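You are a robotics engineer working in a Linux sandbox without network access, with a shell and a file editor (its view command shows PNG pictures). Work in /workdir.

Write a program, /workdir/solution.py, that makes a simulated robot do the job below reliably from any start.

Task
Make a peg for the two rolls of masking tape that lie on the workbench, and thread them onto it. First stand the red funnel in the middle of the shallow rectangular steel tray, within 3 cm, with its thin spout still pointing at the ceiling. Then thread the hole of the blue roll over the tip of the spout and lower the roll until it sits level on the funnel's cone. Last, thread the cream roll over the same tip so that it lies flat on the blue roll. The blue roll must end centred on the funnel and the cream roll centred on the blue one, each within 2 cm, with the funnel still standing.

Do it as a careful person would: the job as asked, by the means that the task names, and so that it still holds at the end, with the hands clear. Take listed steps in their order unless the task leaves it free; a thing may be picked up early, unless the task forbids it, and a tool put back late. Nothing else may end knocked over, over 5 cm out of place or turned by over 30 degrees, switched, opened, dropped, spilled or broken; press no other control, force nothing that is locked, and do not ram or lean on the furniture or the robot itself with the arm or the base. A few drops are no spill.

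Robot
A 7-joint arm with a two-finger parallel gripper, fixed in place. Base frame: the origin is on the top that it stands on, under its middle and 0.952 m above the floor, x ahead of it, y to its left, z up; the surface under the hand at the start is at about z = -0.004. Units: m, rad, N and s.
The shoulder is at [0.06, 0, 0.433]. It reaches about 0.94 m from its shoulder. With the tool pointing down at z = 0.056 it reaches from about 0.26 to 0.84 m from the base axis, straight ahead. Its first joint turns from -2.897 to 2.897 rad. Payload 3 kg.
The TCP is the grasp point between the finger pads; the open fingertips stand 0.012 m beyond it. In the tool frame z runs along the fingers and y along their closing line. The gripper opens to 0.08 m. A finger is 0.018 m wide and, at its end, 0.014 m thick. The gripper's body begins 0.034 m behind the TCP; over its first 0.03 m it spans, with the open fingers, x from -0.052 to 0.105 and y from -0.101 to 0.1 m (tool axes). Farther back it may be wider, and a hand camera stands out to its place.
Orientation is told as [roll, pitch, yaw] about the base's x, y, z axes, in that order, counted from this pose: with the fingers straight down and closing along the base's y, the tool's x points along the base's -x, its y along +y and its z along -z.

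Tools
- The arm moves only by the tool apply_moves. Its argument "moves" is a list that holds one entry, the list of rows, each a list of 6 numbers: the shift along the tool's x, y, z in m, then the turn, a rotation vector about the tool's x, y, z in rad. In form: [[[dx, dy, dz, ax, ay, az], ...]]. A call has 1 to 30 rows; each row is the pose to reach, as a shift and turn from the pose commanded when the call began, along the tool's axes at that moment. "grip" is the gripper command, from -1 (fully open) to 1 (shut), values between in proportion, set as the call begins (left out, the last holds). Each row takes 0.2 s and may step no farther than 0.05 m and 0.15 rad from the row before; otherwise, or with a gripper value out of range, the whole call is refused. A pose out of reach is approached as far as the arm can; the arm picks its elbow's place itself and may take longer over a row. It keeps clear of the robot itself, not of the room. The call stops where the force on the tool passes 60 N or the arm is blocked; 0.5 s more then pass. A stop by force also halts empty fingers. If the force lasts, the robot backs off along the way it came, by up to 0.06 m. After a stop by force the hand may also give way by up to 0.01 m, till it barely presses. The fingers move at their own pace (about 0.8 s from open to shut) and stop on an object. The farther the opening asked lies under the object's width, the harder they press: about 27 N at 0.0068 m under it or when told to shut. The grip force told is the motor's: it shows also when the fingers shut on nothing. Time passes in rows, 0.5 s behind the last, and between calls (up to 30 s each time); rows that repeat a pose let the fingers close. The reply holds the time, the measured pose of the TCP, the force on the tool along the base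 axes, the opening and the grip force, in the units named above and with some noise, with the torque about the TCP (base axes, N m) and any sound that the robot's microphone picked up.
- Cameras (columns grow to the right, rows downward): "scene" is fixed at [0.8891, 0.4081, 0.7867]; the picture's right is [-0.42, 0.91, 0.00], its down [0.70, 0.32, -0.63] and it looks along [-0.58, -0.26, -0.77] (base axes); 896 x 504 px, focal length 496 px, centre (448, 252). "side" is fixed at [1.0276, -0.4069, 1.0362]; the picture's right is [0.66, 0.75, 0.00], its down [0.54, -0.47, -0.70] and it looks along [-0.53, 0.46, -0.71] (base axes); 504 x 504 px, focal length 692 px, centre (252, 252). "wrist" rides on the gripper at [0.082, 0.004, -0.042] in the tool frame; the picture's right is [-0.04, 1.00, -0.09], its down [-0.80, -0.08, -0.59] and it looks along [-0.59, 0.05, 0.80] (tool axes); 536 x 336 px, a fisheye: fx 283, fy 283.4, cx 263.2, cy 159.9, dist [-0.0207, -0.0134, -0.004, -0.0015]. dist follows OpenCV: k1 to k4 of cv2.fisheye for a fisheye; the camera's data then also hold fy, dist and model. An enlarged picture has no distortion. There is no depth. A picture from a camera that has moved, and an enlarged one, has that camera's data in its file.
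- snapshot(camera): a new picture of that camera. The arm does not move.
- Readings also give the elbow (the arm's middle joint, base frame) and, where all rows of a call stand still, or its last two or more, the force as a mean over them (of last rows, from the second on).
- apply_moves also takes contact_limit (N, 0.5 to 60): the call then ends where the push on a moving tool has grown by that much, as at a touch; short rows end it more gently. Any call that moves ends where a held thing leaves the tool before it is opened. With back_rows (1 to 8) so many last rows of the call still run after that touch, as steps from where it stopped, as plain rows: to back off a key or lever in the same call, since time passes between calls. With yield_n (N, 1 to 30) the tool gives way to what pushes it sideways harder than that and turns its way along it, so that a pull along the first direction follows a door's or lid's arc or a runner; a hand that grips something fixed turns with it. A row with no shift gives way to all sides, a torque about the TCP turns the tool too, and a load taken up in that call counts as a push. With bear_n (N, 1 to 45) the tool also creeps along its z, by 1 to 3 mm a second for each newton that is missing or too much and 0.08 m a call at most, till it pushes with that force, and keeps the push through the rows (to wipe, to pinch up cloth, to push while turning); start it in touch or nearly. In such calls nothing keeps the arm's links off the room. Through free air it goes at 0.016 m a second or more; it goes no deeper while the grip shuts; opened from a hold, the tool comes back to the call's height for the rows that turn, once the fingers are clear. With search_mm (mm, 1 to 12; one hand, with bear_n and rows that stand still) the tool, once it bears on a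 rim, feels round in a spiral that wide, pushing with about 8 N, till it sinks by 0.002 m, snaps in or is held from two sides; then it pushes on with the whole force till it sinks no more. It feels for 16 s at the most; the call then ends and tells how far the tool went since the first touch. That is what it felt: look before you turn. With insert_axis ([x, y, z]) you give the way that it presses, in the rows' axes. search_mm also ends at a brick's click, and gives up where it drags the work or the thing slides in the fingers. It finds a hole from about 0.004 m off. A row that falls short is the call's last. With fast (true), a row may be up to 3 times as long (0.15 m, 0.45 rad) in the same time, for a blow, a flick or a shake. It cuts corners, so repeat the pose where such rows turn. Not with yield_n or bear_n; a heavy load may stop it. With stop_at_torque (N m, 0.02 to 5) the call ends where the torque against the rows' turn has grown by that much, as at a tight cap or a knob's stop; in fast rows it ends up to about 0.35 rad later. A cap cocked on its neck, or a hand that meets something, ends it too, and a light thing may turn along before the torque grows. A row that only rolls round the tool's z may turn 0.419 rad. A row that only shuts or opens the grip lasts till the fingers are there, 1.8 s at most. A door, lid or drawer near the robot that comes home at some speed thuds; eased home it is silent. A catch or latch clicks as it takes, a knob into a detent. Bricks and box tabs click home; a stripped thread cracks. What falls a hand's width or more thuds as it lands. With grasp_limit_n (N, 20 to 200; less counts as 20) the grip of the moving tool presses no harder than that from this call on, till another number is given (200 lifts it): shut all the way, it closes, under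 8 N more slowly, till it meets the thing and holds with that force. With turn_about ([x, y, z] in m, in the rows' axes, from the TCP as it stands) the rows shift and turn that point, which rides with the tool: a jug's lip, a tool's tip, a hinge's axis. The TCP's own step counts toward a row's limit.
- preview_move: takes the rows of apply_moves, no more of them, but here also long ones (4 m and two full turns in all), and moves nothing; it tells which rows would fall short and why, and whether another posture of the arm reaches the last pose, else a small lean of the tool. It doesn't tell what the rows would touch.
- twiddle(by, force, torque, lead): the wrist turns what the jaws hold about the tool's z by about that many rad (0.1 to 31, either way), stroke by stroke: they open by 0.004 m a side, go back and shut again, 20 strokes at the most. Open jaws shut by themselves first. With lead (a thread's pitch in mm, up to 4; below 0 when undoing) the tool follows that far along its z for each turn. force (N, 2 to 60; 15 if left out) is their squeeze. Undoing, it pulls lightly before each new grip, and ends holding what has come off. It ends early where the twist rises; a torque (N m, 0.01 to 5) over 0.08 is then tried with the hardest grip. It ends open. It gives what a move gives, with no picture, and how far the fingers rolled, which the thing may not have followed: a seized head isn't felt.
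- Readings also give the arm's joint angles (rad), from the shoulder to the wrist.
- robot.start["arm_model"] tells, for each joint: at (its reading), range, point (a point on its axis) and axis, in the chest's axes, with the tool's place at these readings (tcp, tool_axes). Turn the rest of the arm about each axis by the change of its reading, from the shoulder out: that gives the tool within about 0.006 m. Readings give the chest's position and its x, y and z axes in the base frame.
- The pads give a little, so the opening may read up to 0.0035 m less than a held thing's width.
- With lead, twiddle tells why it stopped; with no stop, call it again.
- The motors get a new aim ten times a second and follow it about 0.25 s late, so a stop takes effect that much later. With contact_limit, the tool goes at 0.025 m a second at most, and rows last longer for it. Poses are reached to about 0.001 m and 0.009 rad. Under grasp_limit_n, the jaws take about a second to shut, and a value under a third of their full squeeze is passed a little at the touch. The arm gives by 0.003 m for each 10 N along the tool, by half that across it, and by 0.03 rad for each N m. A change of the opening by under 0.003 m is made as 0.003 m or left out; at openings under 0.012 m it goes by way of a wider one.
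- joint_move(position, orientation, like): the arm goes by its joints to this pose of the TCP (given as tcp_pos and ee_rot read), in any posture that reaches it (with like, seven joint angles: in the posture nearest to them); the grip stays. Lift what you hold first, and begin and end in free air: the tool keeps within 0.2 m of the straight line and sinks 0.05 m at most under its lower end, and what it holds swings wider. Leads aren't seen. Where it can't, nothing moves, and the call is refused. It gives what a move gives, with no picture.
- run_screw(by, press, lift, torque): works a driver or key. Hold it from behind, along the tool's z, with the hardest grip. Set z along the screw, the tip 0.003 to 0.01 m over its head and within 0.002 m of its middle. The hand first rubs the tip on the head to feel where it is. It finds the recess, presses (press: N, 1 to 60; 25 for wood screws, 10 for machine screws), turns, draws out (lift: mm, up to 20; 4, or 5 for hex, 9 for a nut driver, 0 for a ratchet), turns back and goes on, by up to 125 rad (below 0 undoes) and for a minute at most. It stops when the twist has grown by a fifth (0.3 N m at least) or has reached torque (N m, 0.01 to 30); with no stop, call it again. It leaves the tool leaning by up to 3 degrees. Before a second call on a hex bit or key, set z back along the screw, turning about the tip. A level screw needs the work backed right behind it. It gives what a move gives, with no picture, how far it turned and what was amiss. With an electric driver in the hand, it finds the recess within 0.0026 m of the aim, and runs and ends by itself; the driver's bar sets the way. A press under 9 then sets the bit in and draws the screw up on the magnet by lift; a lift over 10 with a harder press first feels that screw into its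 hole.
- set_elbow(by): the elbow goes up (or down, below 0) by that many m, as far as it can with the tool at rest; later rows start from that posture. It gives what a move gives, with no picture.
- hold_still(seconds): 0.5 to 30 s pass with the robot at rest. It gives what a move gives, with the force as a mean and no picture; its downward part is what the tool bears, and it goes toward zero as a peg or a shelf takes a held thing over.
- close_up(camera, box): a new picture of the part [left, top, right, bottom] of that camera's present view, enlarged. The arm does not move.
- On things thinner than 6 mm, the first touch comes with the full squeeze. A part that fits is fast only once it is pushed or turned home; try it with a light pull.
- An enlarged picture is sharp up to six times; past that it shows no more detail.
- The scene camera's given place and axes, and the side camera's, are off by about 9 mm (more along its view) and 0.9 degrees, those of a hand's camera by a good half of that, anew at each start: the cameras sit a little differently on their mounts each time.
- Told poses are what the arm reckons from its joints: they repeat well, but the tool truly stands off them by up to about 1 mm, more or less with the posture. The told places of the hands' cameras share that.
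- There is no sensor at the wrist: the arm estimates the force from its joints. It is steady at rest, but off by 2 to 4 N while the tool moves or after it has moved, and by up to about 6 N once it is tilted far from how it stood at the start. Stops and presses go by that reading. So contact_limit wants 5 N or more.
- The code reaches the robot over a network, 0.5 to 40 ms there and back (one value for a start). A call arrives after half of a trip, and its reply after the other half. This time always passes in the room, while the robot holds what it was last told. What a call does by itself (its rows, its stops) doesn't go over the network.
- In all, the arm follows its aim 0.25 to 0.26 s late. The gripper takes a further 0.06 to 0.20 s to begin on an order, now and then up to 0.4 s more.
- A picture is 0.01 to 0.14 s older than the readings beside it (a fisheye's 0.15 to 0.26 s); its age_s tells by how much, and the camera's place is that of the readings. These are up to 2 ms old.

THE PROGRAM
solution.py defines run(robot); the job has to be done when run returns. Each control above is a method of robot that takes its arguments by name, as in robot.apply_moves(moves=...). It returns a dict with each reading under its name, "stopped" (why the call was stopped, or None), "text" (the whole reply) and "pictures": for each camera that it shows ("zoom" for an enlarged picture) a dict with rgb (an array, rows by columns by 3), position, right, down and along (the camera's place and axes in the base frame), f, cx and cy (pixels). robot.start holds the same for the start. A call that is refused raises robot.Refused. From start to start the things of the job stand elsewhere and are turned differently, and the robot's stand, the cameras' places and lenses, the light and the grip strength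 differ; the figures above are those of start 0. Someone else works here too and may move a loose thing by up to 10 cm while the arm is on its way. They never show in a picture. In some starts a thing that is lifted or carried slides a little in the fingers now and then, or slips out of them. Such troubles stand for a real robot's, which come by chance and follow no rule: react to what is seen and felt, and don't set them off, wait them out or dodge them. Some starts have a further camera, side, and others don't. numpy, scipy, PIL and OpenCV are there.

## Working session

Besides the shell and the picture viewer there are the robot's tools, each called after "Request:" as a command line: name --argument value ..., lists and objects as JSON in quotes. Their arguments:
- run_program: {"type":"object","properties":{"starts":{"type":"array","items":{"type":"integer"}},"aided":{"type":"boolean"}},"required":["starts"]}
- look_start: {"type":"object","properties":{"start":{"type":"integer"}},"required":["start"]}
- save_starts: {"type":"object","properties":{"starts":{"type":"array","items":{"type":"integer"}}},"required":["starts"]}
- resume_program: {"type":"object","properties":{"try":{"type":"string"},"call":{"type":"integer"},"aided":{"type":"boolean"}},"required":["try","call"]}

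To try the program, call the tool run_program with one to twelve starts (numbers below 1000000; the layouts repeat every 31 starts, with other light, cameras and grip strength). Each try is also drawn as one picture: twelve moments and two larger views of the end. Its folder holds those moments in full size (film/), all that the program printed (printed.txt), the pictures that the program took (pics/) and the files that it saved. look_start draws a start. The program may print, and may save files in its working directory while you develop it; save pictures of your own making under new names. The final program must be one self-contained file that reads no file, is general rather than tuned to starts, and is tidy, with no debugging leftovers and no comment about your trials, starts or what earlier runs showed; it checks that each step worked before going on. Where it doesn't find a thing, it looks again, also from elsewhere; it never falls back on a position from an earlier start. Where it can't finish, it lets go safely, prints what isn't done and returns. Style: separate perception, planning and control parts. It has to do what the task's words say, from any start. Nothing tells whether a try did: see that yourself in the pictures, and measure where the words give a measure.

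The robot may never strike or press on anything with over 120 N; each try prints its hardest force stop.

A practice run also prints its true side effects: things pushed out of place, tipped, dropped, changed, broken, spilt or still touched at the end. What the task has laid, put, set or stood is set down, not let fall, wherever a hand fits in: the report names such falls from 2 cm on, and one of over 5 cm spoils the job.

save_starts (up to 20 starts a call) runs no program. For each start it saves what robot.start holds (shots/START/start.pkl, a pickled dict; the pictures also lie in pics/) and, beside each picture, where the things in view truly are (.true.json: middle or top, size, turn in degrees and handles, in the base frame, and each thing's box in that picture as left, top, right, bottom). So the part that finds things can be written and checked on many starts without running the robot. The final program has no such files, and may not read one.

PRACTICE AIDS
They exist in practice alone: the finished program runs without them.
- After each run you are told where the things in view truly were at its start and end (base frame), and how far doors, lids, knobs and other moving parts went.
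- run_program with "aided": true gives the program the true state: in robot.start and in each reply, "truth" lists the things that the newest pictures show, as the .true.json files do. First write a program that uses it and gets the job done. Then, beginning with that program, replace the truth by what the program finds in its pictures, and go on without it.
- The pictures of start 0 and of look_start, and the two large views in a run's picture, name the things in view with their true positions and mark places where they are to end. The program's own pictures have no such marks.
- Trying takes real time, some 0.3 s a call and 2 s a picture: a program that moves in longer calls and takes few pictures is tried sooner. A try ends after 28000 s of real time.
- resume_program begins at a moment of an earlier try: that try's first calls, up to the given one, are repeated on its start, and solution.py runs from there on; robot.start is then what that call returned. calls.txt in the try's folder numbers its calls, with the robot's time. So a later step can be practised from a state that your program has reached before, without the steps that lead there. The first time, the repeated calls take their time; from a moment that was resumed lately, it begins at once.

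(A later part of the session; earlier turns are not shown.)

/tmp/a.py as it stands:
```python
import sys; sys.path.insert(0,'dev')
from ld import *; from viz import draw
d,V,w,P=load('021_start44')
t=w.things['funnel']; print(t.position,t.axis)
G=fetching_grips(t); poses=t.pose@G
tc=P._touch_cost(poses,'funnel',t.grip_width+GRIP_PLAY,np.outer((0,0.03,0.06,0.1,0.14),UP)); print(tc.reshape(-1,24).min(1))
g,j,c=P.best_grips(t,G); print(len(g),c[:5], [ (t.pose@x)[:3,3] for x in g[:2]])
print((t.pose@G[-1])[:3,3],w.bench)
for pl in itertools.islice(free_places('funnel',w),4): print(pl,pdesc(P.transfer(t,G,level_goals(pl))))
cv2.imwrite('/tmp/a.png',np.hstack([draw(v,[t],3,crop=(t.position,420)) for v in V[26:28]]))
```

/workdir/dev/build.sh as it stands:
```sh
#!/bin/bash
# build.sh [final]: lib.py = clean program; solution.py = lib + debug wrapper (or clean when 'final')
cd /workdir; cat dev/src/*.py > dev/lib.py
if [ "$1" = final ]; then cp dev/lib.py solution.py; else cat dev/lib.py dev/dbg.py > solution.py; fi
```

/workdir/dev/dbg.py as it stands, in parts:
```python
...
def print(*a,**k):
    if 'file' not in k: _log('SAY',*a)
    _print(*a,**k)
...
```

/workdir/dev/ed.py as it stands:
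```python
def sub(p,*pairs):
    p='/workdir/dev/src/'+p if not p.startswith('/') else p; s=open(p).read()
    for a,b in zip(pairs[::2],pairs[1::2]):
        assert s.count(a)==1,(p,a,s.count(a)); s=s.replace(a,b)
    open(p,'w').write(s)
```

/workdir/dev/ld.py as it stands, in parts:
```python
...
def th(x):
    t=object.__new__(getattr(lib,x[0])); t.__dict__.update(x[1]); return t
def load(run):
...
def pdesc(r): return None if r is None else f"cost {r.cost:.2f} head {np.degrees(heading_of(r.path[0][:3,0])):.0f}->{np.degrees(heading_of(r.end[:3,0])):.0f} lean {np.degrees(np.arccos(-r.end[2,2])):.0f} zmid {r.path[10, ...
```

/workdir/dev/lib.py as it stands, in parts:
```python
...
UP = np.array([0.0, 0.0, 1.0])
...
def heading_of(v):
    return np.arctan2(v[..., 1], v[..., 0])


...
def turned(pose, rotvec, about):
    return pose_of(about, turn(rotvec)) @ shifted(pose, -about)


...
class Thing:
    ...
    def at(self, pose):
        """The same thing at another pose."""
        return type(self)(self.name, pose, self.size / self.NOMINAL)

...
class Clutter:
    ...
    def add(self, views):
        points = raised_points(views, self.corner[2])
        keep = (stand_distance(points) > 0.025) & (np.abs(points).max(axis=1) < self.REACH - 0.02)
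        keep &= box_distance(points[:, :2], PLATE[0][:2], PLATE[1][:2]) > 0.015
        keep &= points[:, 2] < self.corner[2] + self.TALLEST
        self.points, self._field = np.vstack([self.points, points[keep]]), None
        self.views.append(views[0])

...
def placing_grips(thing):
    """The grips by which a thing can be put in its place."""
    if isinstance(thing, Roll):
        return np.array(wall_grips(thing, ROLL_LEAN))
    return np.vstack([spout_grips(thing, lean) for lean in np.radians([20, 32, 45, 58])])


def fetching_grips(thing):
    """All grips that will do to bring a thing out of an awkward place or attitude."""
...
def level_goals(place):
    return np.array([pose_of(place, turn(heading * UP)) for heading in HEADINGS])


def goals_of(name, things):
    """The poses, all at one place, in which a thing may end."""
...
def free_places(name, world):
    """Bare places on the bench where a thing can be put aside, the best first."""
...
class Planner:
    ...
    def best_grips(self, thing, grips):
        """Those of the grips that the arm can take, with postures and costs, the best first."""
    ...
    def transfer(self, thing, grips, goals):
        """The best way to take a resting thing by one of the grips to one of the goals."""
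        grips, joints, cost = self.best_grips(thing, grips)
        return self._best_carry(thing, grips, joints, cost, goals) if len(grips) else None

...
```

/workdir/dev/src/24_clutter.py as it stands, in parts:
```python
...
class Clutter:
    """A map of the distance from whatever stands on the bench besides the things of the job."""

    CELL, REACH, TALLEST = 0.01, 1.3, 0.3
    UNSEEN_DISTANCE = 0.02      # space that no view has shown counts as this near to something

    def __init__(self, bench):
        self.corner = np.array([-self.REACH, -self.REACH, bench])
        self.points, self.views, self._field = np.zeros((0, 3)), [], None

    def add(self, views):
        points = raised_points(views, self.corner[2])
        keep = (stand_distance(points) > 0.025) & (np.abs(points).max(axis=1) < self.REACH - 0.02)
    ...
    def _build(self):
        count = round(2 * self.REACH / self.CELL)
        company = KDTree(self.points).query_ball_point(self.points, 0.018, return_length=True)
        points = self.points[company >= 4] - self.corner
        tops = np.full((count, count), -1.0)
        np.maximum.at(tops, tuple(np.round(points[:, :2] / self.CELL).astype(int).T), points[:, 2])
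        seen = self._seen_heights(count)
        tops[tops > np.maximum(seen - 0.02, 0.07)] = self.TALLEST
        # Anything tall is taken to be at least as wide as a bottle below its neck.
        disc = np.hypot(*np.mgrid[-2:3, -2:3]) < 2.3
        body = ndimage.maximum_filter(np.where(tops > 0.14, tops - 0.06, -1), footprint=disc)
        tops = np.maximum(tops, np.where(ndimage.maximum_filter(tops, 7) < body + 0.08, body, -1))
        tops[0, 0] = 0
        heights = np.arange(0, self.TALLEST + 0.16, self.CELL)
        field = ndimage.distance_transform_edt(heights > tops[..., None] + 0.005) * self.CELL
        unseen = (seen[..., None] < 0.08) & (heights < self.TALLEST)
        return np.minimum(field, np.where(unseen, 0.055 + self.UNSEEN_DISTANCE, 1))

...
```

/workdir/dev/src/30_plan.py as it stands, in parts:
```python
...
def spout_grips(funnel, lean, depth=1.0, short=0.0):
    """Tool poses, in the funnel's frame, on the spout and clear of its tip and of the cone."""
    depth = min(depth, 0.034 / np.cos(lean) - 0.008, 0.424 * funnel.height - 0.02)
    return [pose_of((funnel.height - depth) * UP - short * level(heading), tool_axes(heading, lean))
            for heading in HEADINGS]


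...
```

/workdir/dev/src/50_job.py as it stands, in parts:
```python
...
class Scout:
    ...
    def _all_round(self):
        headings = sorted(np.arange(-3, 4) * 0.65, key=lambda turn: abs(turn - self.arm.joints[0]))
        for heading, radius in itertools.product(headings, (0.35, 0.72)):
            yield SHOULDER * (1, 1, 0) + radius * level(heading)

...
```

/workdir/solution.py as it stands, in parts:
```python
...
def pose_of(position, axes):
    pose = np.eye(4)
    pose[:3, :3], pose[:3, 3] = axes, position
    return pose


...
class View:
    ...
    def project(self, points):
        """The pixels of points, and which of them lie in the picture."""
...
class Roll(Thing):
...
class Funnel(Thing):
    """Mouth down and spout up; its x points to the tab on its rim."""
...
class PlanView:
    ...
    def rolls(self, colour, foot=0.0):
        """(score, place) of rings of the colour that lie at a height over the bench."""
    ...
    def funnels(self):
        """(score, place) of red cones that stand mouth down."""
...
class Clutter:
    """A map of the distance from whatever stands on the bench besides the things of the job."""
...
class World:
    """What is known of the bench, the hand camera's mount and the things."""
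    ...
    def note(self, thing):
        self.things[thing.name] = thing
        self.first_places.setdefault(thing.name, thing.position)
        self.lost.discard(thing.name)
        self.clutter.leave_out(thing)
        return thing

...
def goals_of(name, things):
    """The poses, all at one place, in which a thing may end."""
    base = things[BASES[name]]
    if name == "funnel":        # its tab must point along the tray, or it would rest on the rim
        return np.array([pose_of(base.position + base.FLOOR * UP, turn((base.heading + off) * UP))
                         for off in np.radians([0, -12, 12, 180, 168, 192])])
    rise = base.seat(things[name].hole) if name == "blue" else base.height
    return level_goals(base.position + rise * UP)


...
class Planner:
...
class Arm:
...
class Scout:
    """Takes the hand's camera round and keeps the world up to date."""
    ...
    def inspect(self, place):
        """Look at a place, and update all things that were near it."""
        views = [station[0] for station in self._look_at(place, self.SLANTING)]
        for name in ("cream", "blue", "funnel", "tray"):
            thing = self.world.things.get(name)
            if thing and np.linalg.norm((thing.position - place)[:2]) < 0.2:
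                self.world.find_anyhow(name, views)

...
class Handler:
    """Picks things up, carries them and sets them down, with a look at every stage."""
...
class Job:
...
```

```bash
cd /workdir && cat dev/ed.py && python - <<'E'
import sys; sys.path.insert(0,'dev')
from ed import sub
sub('30_plan.py',"0.034 / np.cos(lean) - 0.008","0.034 / abs(np.cos(lean)) - 0.008")
E
dev/build.sh && python /tmp/a.py; ls runs | tail -8; for s in 44 34; do grep -n "find_anyhow.*funnel\|SAY\|INJECT" runs/022_start$s/log.txt | cut -c1-160; done
```

```text
def sub(p,*pairs):
    p='/workdir/dev/src/'+p if not p.startswith('/') else p; s=open(p).read()
    for a,b in zip(pairs[::2],pairs[1::2]):
        assert s.count(a)==1,(p,a,s.count(a)); s=s.replace(a,b)
    open(p,'w').write(s)
[0.587 0.339 0.061] [ 0.89  -0.225 -0.397]
[960.989 997.979 745.34  511.402   0.    110.208   0.   ]
9 [1.851 1.897 1.927 2.007 4.564] [array([0.674, 0.317, 0.022]), array([0.674, 0.317, 0.022])]
[0.674 0.317 0.022] 0.0012842083971860965
020_start46
020_start50
021_start34
021_start44
021_start46
021_start48
022_start34
022_start44
13:[114] SAY funnel: stopped in row 11: the held thing left the tool; the commanded pose is now the measured one
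16:[130] find_anyhow v27 q0.98 0.4s funnel [559.7 315.6   1. ] tilt 0.0 ERR [-0.6  0.1  1.9] tilt 0 dyaw 2 
35:[189] find_anyhow v36 q0.94 0.2s funnel [527.3 106.3   5. ] tilt 0.0 ERR [-0.6 -0.6  0.9] tilt 0 dyaw 1 
56:[244] find_anyhow v43 q0.87 0.1s funnel [520.7 103.    5.4] tilt 0.0 ERR [-0.2  0.1  1.3] tilt 0 dyaw 1 
79:[299] find_anyhow v50 q0.90 0.1s funnel [520.7 103.6   5.4] tilt 0.0 ERR [-0.2  0.7  1.3] tilt 0 dyaw 1 
82:[299] SAY Done: both rolls are on the funnel.
21:[106] INJECT
24:[108] SAY funnel: injected drop
27:[126] find_anyhow v27 q0.93 0.3s funnel [636.4 390.3  -7.1] tilt 0.0 ERR [0.9 0.5 1.1] tilt 0 dyaw 3 
46:[178] find_anyhow v34 q0.90 0.2s funnel [698.8 161.1  -3.1] tilt 0.0 ERR [ 0.5 -0.9  0.1] tilt 0 dyaw 4 
67:[234] find_anyhow v41 q0.88 0.1s funnel [709.8 160.8  -2.8] tilt 0.0 ERR [ 0.5 -0.2  0.4] tilt 0 dyaw 1 
77:[252] SAY cream: stopped in row 5: the held thing left the tool; the commanded pose is now the measured one
83:[280] find_anyhow v47 q0.86 0.1s funnel [710.2 160.5  -2.9] tilt 0.0 ERR [ 0.9 -0.5  0.2] tilt 0 dyaw 1 
106:[331] find_anyhow v54 q0.79 0.4s funnel [709.9 160.3  -3. ] tilt 0.0 ERR [ 0.5 -0.7  0.2] tilt 0 dyaw 1 
109:[331] SAY Done: both rolls are on the funnel.
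```

```bash
cd /workdir && cat dev/ld.py; cat dev/force2.py; cat runs/021_start44/log.txt | cut -c1-170 | head -50
```

```text
import sys,pickle,time,json,glob; sys.path.insert(0,'/workdir/dev')
import lib
from lib import *
np.set_printoptions(precision=3,suppress=True,linewidth=200)
def th(x):
    t=object.__new__(getattr(lib,x[0])); t.__dict__.update(x[1]); return t
def load(run):
    d=pickle.load(open(glob.glob(f'/workdir/runs/{run}*/dbg.pkl')[0] if '_' not in run else f'/workdir/runs/{run}/dbg.pkl','rb'))
    V=[]
    for x in d['views']:
        v=object.__new__(View); v.__dict__.update(x); v.rgb=v.rgb.astype(np.float32); V.append(v)
    w=World(); w.bench=d['bench']; w.mount=d['mount']; w.things={k:th(x) for k,x in d['things'].items()}
    w.clutter=Clutter(w.bench); w.lost=set()
    if d['points'] is not None: w.clutter.points=d['points']; w.clutter.views=[V[i] for i in d['cviews']]
    return d,V,w,Planner(w,d['limits'],d['camera'])
def cmap(w,name='/tmp/map.png',things=None):
    c=w.clutter; c.distance(np.zeros((1,3))); F=c._field
    tops=(F<0.001).sum(-1); im=cv2.applyColorMap(np.clip(tops*8,0,255).astype(np.uint8),cv2.COLORMAP_JET); im[tops==0]=40
    im[(tops==0)&(np.abs(F[...,25]-0.075)<1e-6)]=90
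    k=5; im=cv2.resize(im,None,fx=k,fy=k,interpolation=cv2.INTER_NEAREST)
    px=lambda p:(int((p[1]-c.corner[1])/c.CELL*k+k/2),int((p[0]-c.corner[0])/c.CELL*k+k/2))
    for p in c.points[::2]: im[px(p)[::-1]]=255
    for t in (things or w.things).values(): cv2.circle(im,px(t.position),int(t.radius/c.CELL*k),(0,255,0),1)
    cv2.rectangle(im,px(PLATE[0]-PLATE[1]),px(PLATE[0]+PLATE[1]),(255,0,255),1)
    im=im[450:,150:-150]
    if name: cv2.imwrite(name,im)
    return im
def pdesc(r): return None if r is None else f"cost {r.cost:.2f} head {np.degrees(heading_of(r.path[0][:3,0])):.0f}->{np.degrees(heading_of(r.end[:3,0])):.0f} lean {np.degrees(np.arccos(-r.end[2,2])):.0f} zmid {r.path[10,2,3]:.2f} q {r.joints.round(1)}"
# test build: lose things after the survey (odd), drop the funnel tilted (all)
s=open('/workdir/solution.py').read()
s=s.replace("INJECT=None\n","""INJECT=None
def _lose(s,r,a,dt):
    w=s.world
    if w.things['tray'].position[1]<0:
        for n in ('cream','tray'): del w.things[n]; w.lost.add(n)
        if w.things['funnel'].position[0]>0.4: Scout._sightings=lambda s,n,c: iter(())
_wrap(Scout,'survey',_lose)
_c0=Handler._carry; _once=[1]
def _c1(s,goals):
    if not _once: return _c0(s,goals)
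    _once.pop(); p=s.arm.pose; t=s.world.things['tray']
    if t.position[1]<0:
        e=placed(t.pose,np.array([[0.09,0.05,0]]))[0]; s.arm.follow([shifted(p,(e-p[:3,3])*(1,1,0))],0.1)
    else:
        q=shifted(p,0.45*(t.position-p[:3,3])*(1,1,0)-0.01*UP); s.arm.follow([q],0.1)
        lean=np.arccos(-q[2,2]); ang=np.radians(95)
        q2=turned(q,ang*np.cross(UP,unit(q[:3,0]*(1,1,0))),q[:3,3])
        try: s.arm.follow([shifted(q,0.02*UP),shifted(between(q,q2,0.5),0.02*UP),q2],0.1)
        except Setback as e: _log('x',e)
    _log('INJECT'); s.arm.set_opening(0.04); s.arm.set_opening(0); raise Setback('injected drop')
Handler._carry=_c1
""")
open('/workdir/solution.py','w').write(s)
[82] measure v23 q0.94 0.4s funnel [591.3 475.5   1.3] tilt 0.0 ERR [-0.5 -0.2  2.3] tilt 0 dyaw 3 [ 61.9 134. ]
[82] measure v23 q0.85 1.2s tray [523.2 110.5   1.3] tilt 0.0 [106.   73.6  18.5]
[82] measure v23 q0.96 0.4s blue [272.6  42.8   1.3] tilt 0.0 ERR [-0.4 -0.2  1.6] tilt 0 [60.2 40.7 26.7]
[82] measure v23 q0.98 0.2s cream [ 283.1 -209.1    1.3] tilt 0.0 ERR [ 0.1 -0.1  1.7] tilt 0 [60.4 40.8 26.8]
[82] calibrate True 8 [-0.2  4.5  4.4  5.7 -6.7  1.4] bench 1.3 7.1s
[82] plan funnel 0.6s cost 2.10 head -3->49 lean 20 zmax 0.17 zmid 0.16 q [ 0.7  0.9  0.   1.6 -0.6  0.4 -1.8]
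[98] follow_resting v24 q0.94 0.0s funnel [590.5 475.    1.4] tilt 0.0 ERR [-1.3 -0.6  2.4] tilt 0 dyaw 3 
[100]   #91 apply_moves {'grip': 0.21} [0.5911, 0.4761, 0.2321] F [-1.7, -1.1, -0.8] w 0.0314 0.1  [] 
[105] follow_resting v25 q0.97 0.1s funnel [590.1 475.6   1.5] tilt 0.0 ERR [-1.6 -0.1  2.4] tilt 0 dyaw 3 
[108]   #97 apply_moves {'contact_limit': 5} [0.5903, 0.4763, 0.1068] F [-0.9, -1.6, -1.6] w 0.0314 0.2  [] 
[109]   #98 apply_moves {'grip': 1.0} [0.5902, 0.4762, 0.1066] F [-0.8, -1.8, -1.6] w 0.0175 55.1  [] 
[118]   #101 apply_moves {} [0.5583, 0.3095, 0.1563] F [3.3, 0.1, 1.2] w 0.0168 55.2  [] t: 117.7
tcp_pos: [0.5583, 0.3095, 0.1563]
ee_rot: [-0.008, -1.183, 3.101]
wrist_force: [3.3, 0.1, 1.2]
moment: [-0.11, -0.05, -0.32]
grip_width: 0.0168
grasp_force: 55.2
joint angles: [0.267, 1.578, 
[118] x the arm fell short
[118] INJECT
[119]   #102 apply_moves {'grip': 0.0} [0.558, 0.3096, 0.1562] F [3.1, 0.3, 1.3] w 0.0398 0.1  ['heard: thud'] 
[120]   #103 apply_moves {'grip': 1.0} [0.558, 0.3095, 0.1562] F [3.2, 0.4, 1.4] w 0.0 42.2  [] 
[120] SAY funnel: injected drop
[121]   #104 apply_moves {'grip': -0.14} [0.558, 0.3095, 0.1561] F [3.2, 0.4, 1.3] w 0.0454 0.0  [] 
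[126]   #107 apply_moves {'grip': -1.0} [0.4987, 0.2731, 0.3895] F [2.6, 0.0, 1.7] w 0.0799 0.0  [] 
[137] find_anyhow v27 q0.93 1.6s funnel [586.8 338.4  61.6] tilt 112.9 ERR [-0.3 -0.2  2.6] tilt 113 dyaw -2 
[148] follow_resting v29 q0.84 0.0s tray [523.1 110.4   1.3] tilt 0.0 ERR [-0.9 -0.6  1.6] tilt 0 
[148] find_anyhow v29 q0.84 0.1s tray [523.1 110.4   1.3] tilt 0.0 ERR [-0.9 -0.6  1.6] tilt 0 
[148] plan funnel 0.1s None
[148] plan funnel 0.1s None
[148] plan funnel 0.1s None
[148] plan funnel 0.1s None
[148] plan funnel 0.1s None
[148] SAY funnel: there is no clear way to take it
[243] find_anyhow v55 q0.97 0.1s funnel [586.9 338.9  61.4] tilt 113.5 ERR [-0.5  0.1  1.8] tilt 113 dyaw -1 
[254] follow_resting v57 q0.82 0.0s tray [523.  110.9   1.4] tilt 0.0 ERR [-1.  -0.1  1.7] tilt 0 
[254] find_anyhow v57 q0.82 0.1s tray [523.  110.9   1.4] tilt 0.0 ERR [-1.  -0.1  1.7] tilt 0 
[254] plan funnel 0.1s None
[254] plan funnel 0.1s None
[254] plan funnel 0.1s None
[254] plan funnel 0.1s None
[254] plan funnel 0.1s None
[254] SAY funnel: there is no clear way to take it
[348] find_anyhow v83 q0.98 0.1s funnel [587.1 338.6  60.8] tilt 113.4 ERR [-0.5 -0.4  1. ] tilt 113 dyaw 0 
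[358] follow_resting v85 q0.86 0.0s tray [523.  110.5   1.5] tilt 0.0 ERR [-1.  -0.5  1.8] tilt 0 
[358] find_anyhow v85 q0.86 0.1s tray [523.  110.5   1.5] tilt 0.0 ERR [-1.  -0.5  1.8] tilt 0 
[358] plan funnel 0.1s None
[358] plan funnel 0.1s None
[358] plan funnel 0.1s None
```

```bash
cd /workdir && cat > /tmp/a.py <<'E'
import sys; sys.path.insert(0,'dev')
from ld import *; from viz import draw
d,V,w,P=load('021_start44')
w.first_places={k:th(x).position for k,x in d['plans'][0].items()}
t0=w.things['funnel']
for k in range(12):
    t=t0.at(turned(t0.pose,k*np.pi/6*UP,t0.position+0.04*t0.axis)); w.things['funnel']=t
    G=fetching_grips(t)
    g,j,c=P.best_grips(t,G); 
    T=time.time(); r=None
    for pl in itertools.islice(free_places('funnel',w),4):
        r=P.transfer(t,G,level_goals(pl))
        if r: break
    r2=P.transfer(t,placing_grips(t),goals_of('funnel',w.things))
    print(int(np.degrees(heading_of(t.axis)-heading_of(t.position))),len(g),c[:2],pdesc(r),'|',pdesc(r2),round(time.time()-T,1))
E
python /tmp/a.py
```

```text
-44 9 [1.851 1.897] cost 2.18 head -14->105 lean 92 zmid 0.16 q [ 0.2  1.3  0.3  1.  -0.2  1.2 -2.5] | None 0.3
-12 4 [4.911 4.967] cost 7.24 head 15->105 lean 92 zmid 0.16 q [ 0.1  1.5  0.7  0.8 -0.5  1.3 -2.8] | None 1.0
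18 4 [3.849 3.957] cost 6.66 head 46->105 lean 92 zmid 0.16 q [ 0.5  1.5  0.3  0.6 -0.4  1.4 -3.3] | None 1.1
50 1 [3.46] cost 8.46 head 76->105 lean 92 zmid 0.22 q [ 0.5  1.3  0.3  1.  -0.6  1.2 -3.5] | None 1.3
80 12 [2.027 2.04 ] cost 2.03 head -75->-75 lean 62 zmid 0.16 q [ 0.8  1.4  0.   0.9 -0.8  1.4 -0.7] | None 0.3
110 26 [1.908 1.942] cost 1.91 head 136->-45 lean 92 zmid 0.16 q [ 1.   1.  -0.3  1.7 -0.2  0.4  1.8] | None 0.3
139 23 [1.88  1.904] cost 1.89 head 166->-30 lean 92 zmid 0.16 q [ 0.8  1.  -0.2  1.9 -0.9  0.1  1.7] | None 0.3
-191 20 [1.839 1.839] cost 1.90 head -164->-30 lean 92 zmid 0.16 q [ 0.7  1.   0.   2.   0.8 -0.2 -0.4] | None 0.3
-162 18 [2.598 2.603] cost 2.82 head -134->105 lean 92 zmid 0.16 q [ 0.3  1.   0.2  2.  -0.1 -0.2 -0.4] | None 0.3
-134 18 [2.004 2.091] cost 3.60 head 75->180 lean 62 zmid 0.16 q [ 0.5  1.  -0.2  1.8  1.9  0.8  0.5] | None 0.8
-104 25 [1.848 1.855] cost 2.00 head -74->105 lean 92 zmid 0.16 q [ 0.1  1.1  0.4  1.7  0.1  0.5 -1.7] | None 0.3
-74 22 [1.85  1.889] cost 2.05 head -44->105 lean 92 zmid 0.16 q [ 0.1  1.2  0.3  1.4 -0.   0.8 -2.1] | None 0.3
```

```bash
cd /workdir && sed -n 100,112p runs/021_start44/calls.txt | cut -c1-140; cat > dev/force3.py <<'E'
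# test build: resume with the world of an earlier run
s=open('/workdir/solution.py').read()
import pickle,base64,zlib,sys
d=pickle.load(open('/workdir/runs/021_start44/dbg.pkl','rb'))
for v in d['views']:
    for k in ('truth','known'): v.pop(k,None)
views=[dict(d['views'][i],rgb=None) for i in d['cviews']]
blob=base64.b64encode(zlib.compress(pickle.dumps(dict(things=d['plans'][0],last=d['things'],bench=d['bench'],mount=d['mount'],points=d['points'].astype('float32'),views=views,camera=d['camera'],limits=d['limits'])))).decode()
s=s.replace("INJECT=None\n","""INJECT=None
import base64,zlib
_D=_pk.loads(zlib.decompress(base64.b64decode('%s')))
def _th(x):
    t=object.__new__(globals()[x[0]]); t.__dict__.update(x[1]); return t
def _init(self,robot):
    self.arm,self.world=Arm(robot),World(); w=self.world
    self.arm.reading=robot.hold_still(seconds=0.5)
    robot.start.setdefault('pictures',{})['scene']=None
    self.planner=Planner(w,_D['limits'],_D['camera']); self.scout=Scout(self.arm,w,self.planner)
    self.handler=Handler(self.arm,w,self.planner,self.scout); self.dead_ends=0; _S['job']=self
    w.bench,w.mount=_D['bench'],_D['mount']; w.clutter=Clutter(w.bench); w.clutter.points=_D['points'].astype(float)
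    for x in _D['views']:
        v=object.__new__(View); v.__dict__.update(x); v.rgb=np.zeros((336,536,3),np.float32); w.clutter.views.append(v); _S['views'].append(v)
    for x in _D['things'].values(): w.note(_th(x))
Job.__init__=_init
Scout.survey=lambda s: s.inspect(_th(_D['last']['funnel']).position)
"""%blob)
open('/workdir/solution.py','w').write(s)
E
dev/build.sh && python dev/force3.py && ls -la solution.py
```

```text
100 113.3 s apply_moves
101 117.7 s apply_moves
102 118.8 s apply_moves
103 120.0 s apply_moves
104 121.1 s apply_moves
105 122.9 s apply_moves
106 125.0 s apply_moves
107 126.2 s apply_moves
108 128.5 s joint_move
109 129.6 s apply_moves
110 130.6 s hold_still
111 130.7 s snapshot
112 134.5 s joint_move
-rw-r--r-- 1 agent agent 115909 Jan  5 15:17 solution.py
```

Request:
resume_program --try "021_start44" --call 107 --aided true

```text
start 44: the program ran to its end; ended at 411 s after 198 calls; force stops 0; side effects: none; picture: runs/023_start44/film.png
truly, at the start (base frame, m): funnel middle [0.595, 0.486, 0.066], turned 69.0 degrees; drip tray top [0.524, 0.111, 0.004], turned 136.0 degrees; masking tape middle [0.273, 0.043, 0.013], turned -151.0 degrees; masking tape middle [0.283, -0.209, 0.013], turned 65.0 degrees
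truly, at the end (base frame, m): funnel middle [0.534, 0.118, 0.071], turned -26.0 degrees; drip tray top [0.524, 0.111, 0.004], turned 136.0 degrees; masking tape middle [0.524, 0.123, 0.052], turned -146.0 degrees; masking tape middle [0.527, 0.122, 0.079], turned 60.0 degrees; steel drip tray middle [0.524, 0.111, 0.009], turned 136.0 degrees
truly, parts that move: oil can trigger turns from 0 (shut) to 12 (open) degrees: -0 at the start, -0 to -0 on the way, -0 at the end; bench scale tare button slides from 0 (shut) to 2 (open) mm: -0 at the start, -0 to -0 on the way, -0 at the end
Done: both rolls are on the funnel.
```

```bash
cd /workdir && cut -c1-170 runs/023_start44/log.txt | head -40
```

```text
[138] find_anyhow v9 q0.97 1.8s funnel [587.2 338.6  61.2] tilt 113.6 ERR [-0.3 -0.1  1.5] tilt 113 dyaw -1 
[138] plan funnel 0.1s None
[138] plan funnel 0.2s cost 2.20 head -14->105 lean 92 zmax 0.21 zmid 0.16 q [ 0.1  1.4  0.6  1.  -0.4  1.2 -2.3]
[151] follow_resting v10 q0.86 0.0s funnel [586.9 338.6  61.1] tilt 113.6 ERR [-0.6  0.   1.4] tilt 113 dyaw -1 
[152]   #16 apply_moves {'grip': 0.21} [0.6742, 0.3172, 0.1472] F [1.4, 0.5, -0.3] w 0.0314 0.0  [] 
[155] follow_resting v11 q0.78 0.1s funnel [586.1 338.8  61. ] tilt 113.6 ERR [-1.4  0.2  1.3] tilt 113 dyaw -1 
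[158]   #20 apply_moves {'contact_limit': 5} [0.6728, 0.317, 0.0214] F [0.9, 0.2, -0.2] w 0.0314 0.0  [] 
[159]   #21 apply_moves {'grip': 1.0} [0.6729, 0.3171, 0.0215] F [0.8, 0.3, 0.8] w 0.0178 54.9  [] 
[162] follow_held v12 q0.80 0.3s funnel [586.2 338.  117.9] tilt 114.2 ERR [-0.6  0.8  3.6] tilt 112 dyaw 0 
[162] plan funnel 0.1s cost 0.20 head -14->109 lean 92 zmax 0.22 zmid 0.16 q [ 0.   1.3  0.6  1.2 -0.4  1.2 -2.3]
[170] follow_held v13 q0.84 0.0s funnel [442.6 353.9  53.6] tilt 1.8 ERR [-2.3  4.6 -1.3] tilt 6 dyaw 0 
[176]   #30 apply_moves {'contact_limit': 5} [0.4454, 0.3537, 0.1028] F [-1.3, -5.4, 1.6] w 0.0175 54.6 stopped in row 12: the force on the tool changed by as much as was
[177]   #31 apply_moves {'grip': -0.14} [0.4453, 0.3536, 0.1027] F [-1.6, -5.3, 0.1] w 0.0456 0.0  [] 
[182]   #34 apply_moves {'grip': -1.0} [0.4452, 0.3549, 0.39] F [-1.7, -5.9, 0.0] w 0.0797 0.1  [] 
[192] find_anyhow v15 q0.94 0.2s funnel [441.9 351.2   1.3] tilt 0.0 ERR [-0.5  0.2  1.3] tilt 1 dyaw 2 
[204] follow_resting v17 q0.84 0.0s tray [523.2 110.7   1.5] tilt 0.0 ERR [-0.8 -0.3  1.7] tilt 0 
[204] find_anyhow v17 q0.84 0.1s tray [523.2 110.7   1.5] tilt 0.0 ERR [-0.8 -0.3  1.7] tilt 0 
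[204] plan funnel 0.4s cost 0.00 head 108->103 lean 32 zmax 0.16 zmid 0.16 q [ 0.7  0.6 -0.   2.2  1.4  0.5  0.7]
[214] follow_resting v18 q0.94 0.0s funnel [442.2 351.6   1.6] tilt 0.0 ERR [-0.2  0.7  1.6] tilt 1 dyaw 2 
[215]   #57 apply_moves {'grip': 0.21} [0.442, 0.351, 0.2288] F [1.5, -0.6, -0.1] w 0.0319 0.0  [] 
[218] follow_resting v19 q0.87 0.1s funnel [442.2 351.3   2.1] tilt 0.0 ERR [-0.2  0.3  2. ] tilt 1 dyaw 2 
[221]   #61 apply_moves {'contact_limit': 5} [0.4418, 0.3515, 0.1038] F [2.1, 0.2, 0.3] w 0.0319 0.1  [] 
[222]   #62 apply_moves {'grip': 1.0} [0.4418, 0.3516, 0.1039] F [2.5, 0.4, 0.7] w 0.0178 55.5  [] 
[225] follow_held v20 q1.00 0.0s funnel [442.4 351.6  57. ] tilt 0.6 ERR [0.4 0.  1.8] tilt 1 dyaw 2 
[225] plan funnel 0.1s cost 0.00 head 108->103 lean 31 zmax 0.16 zmid 0.16 q [0.7 0.4 0.  2.3 1.2 0.5 0.8]
[229] follow_held v21 q1.00 0.0s funnel [524.3 111.7  53.7] tilt 1.4 ERR [ 0.6 -0.7  1.5] tilt 1 dyaw 1 
[229] follow_resting v21 q0.93 0.0s tray [523.8 111.1   1.5] tilt 0.0 ERR [-0.2  0.1  1.8] tilt 0 
[231]   #71 apply_moves {'contact_limit': 5} [0.5182, 0.1158, 0.1495] F [1.6, -0.2, -0.6] w 0.0173 54.9  [] 
[232] follow_held v22 q1.00 0.0s funnel [519.2 113.   40.7] tilt 0.1 ERR [ 0.4 -0.8  1.7] tilt 0 dyaw 1 
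[232] follow_resting v22 q0.98 0.0s tray [523.8 110.8   1.5] tilt 0.0 ERR [-0.2 -0.2  1.8] tilt 0 
[238]   #75 apply_moves {'contact_limit': 5} [0.519, 0.1155, 0.1143] F [1.8, 0.2, 0.4] w 0.0173 54.8 stopped in row 13: the force on the tool changed by as much as was as
[239]   #76 apply_moves {'grip': -0.14} [0.5186, 0.1163, 0.1142] F [1.9, 0.4, -0.1] w 0.0451 0.0  [] 
[244]   #79 apply_moves {'grip': -1.0} [0.5179, 0.1167, 0.3896] F [1.5, -0.5, -2.0] w 0.0799 0.0  [] 
[254] find_anyhow v24 q0.95 0.2s funnel [519.1 113.7   5.3] tilt 0.0 ERR [0.5 0.3 1.3] tilt 0 dyaw 3 
[254] follow_resting v24 q0.84 0.0s tray [523.2 110.7   1.6] tilt 0.0 ERR [-0.8 -0.3  1.9] tilt 0 
[254] find_anyhow v24 q0.84 0.1s tray [523.2 110.7   1.6] tilt 0.0 ERR [-0.8 -0.3  1.9] tilt 0 
[254] plan blue 0.3s cost 0.27 head 165->165 lean 50 zmax 0.19 zmid 0.08 q [-0.1  0.7 -0.   2.5  0.2  0.8 -0.1]
[262] follow_resting v25 q0.98 0.0s blue [273.6  43.3   1.1] tilt 0.0 ERR [0.6 0.3 1.5] tilt 0 
[263]   #93 apply_moves {'grip': 0.11} [0.2626, -0.0064, 0.1497] F [3.4, 0.0, 0.8] w 0.0353 0.0  [] 
[266] follow_resting v26 q0.97 0.0s blue [273.7  43.6   0.8] tilt 0.0 ERR [0.7 0.6 1.1] tilt 0 
```

View /workdir/runs/023_start44/film.png

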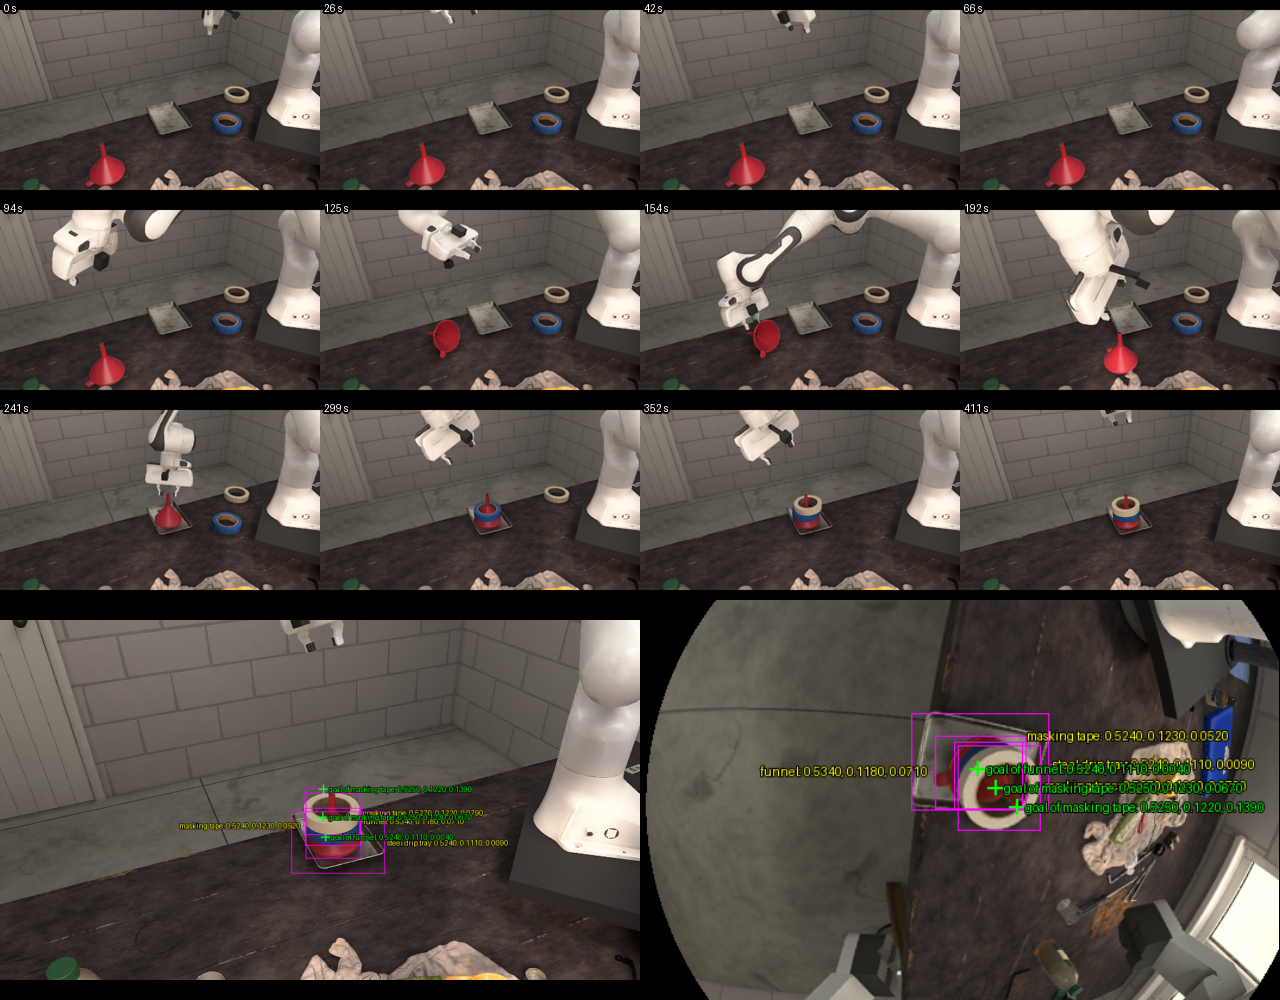

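```bash
cd /workdir && dev/build.sh && awk 'length>100{print FILENAME": "FNR": "length": "$0}' dev/src/*.py; python -m pyflakes dev/lib.py 2>&1 | head; python - <<'E'
import ast,re,collections
s=open('dev/lib.py').read(); t=ast.parse(s)
names=set()
for n in ast.walk(t):
    if isinstance(n,(ast.FunctionDef,ast.ClassDef)): names.add(n.name)
    if isinstance(n,ast.Name) and isinstance(n.ctx,ast.Store): names.add(n.id)
    if isinstance(n,ast.Attribute) and isinstance(n.ctx,ast.Store): names.add(n.attr)
    if isinstance(n,ast.arg): names.add(n.arg)
loads=set()
for n in ast.walk(t):
    if isinstance(n,ast.Name) and isinstance(n.ctx,ast.Load): loads.add(n.id)
    if isinstance(n,ast.Attribute) and isinstance(n.ctx,ast.Load): loads.add(n.attr)
print('never loaded',names-loads)
for f in ast.walk(t):
    if isinstance(f,ast.FunctionDef):
        st={n.id for n in ast.walk(f) if isinstance(n,ast.Name) and isinstance(n.ctx,ast.Store)}|{a.arg for a in f.args.args}
        ld={n.id for n in ast.walk(f) if isinstance(n,ast.Name) and isinstance(n.ctx,ast.Load)}
        if st-ld-{'_','self'}: print(f.name,st-ld-{'_','self'})
E
```

```text
dev/src/23_fit.py: 163: 102:         moves = view.project(points[:, None] + 1e-5 * np.eye(3))[0] - view.project(points[:, None])[0]
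dev/src/25_world.py: 14: 102:     kind, found = (Funnel, plan_view.funnels()) if name == "funnel" else (Roll, plan_view.rolls(name))
dev/src/50_job.py: 140: 102:         way_back = [pose for pose in self.arm.trail[::-1] if pose[2, 3] > self.taken_at[2, 3] + 0.025]
python3.13: No module named pyflakes
never loaded {'__init__', '_'}
edges {'eye'}
```

```bash
cd /workdir && python - <<'E'
import sys; sys.path.insert(0,'dev')
from ed import sub
sub('23_fit.py',"""        moves = view.project(points[:, None] + 1e-5 * np.eye(3))[0] - view.project(points[:, None])[0]
        slope = (moves * normals[:, None]).sum(axis=-1) / 1e-5
""","""        here, nudged = (view.project(points[:, None] + step * np.eye(3))[0] for step in (0, 1e-5))
        slope = ((nudged - here) * normals[:, None]).sum(axis=-1) / 1e-5
""")
sub('25_world.py',"""    kind, found = (Funnel, plan_view.funnels()) if name == "funnel" else (Roll, plan_view.rolls(name))
    return [(score, kind(name, pose_of(at, np.eye(3)))) for score, at in found]
""","""    if name == "funnel":
        return [(score, Funnel(name, pose_of(at, np.eye(3)))) for score, at in plan_view.funnels()]
    return [(score, Roll(name, pose_of(at, np.eye(3)))) for score, at in plan_view.rolls(name)]
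""")
sub('50_job.py',"""        way_back = [pose for pose in self.arm.trail[::-1] if pose[2, 3] > self.taken_at[2, 3] + 0.025]
""","""        way_back = [pose for pose in self.arm.trail[::-1] if (pose - self.taken_at)[2, 3] > 0.025]
""","""        headings = sorted(np.arange(-3, 4) * 0.65, key=lambda turn: abs(turn - self.arm.joints[0]))
""","""        headings = sorted(np.arange(-3, 4) * 0.65, key=lambda to: abs(to - self.arm.joints[0]))
""")
sub('24_clutter.py',"UNSEEN_DISTANCE = 0.02      #","UNSEEN_DISTANCE = 0.075     #","0.055 + self.UNSEEN_DISTANCE","self.UNSEEN_DISTANCE")
E
dev/build.sh && awk 'length>100{print FILENAME": "FNR": "length": "$0}' dev/src/*.py; python -c "import sys; sys.path.insert(0,'dev'); import lib"; grep -n "^INJECT\|^TRACE" solution.py
```

```text
1980:TRACE=False
1986:INJECT=None
```

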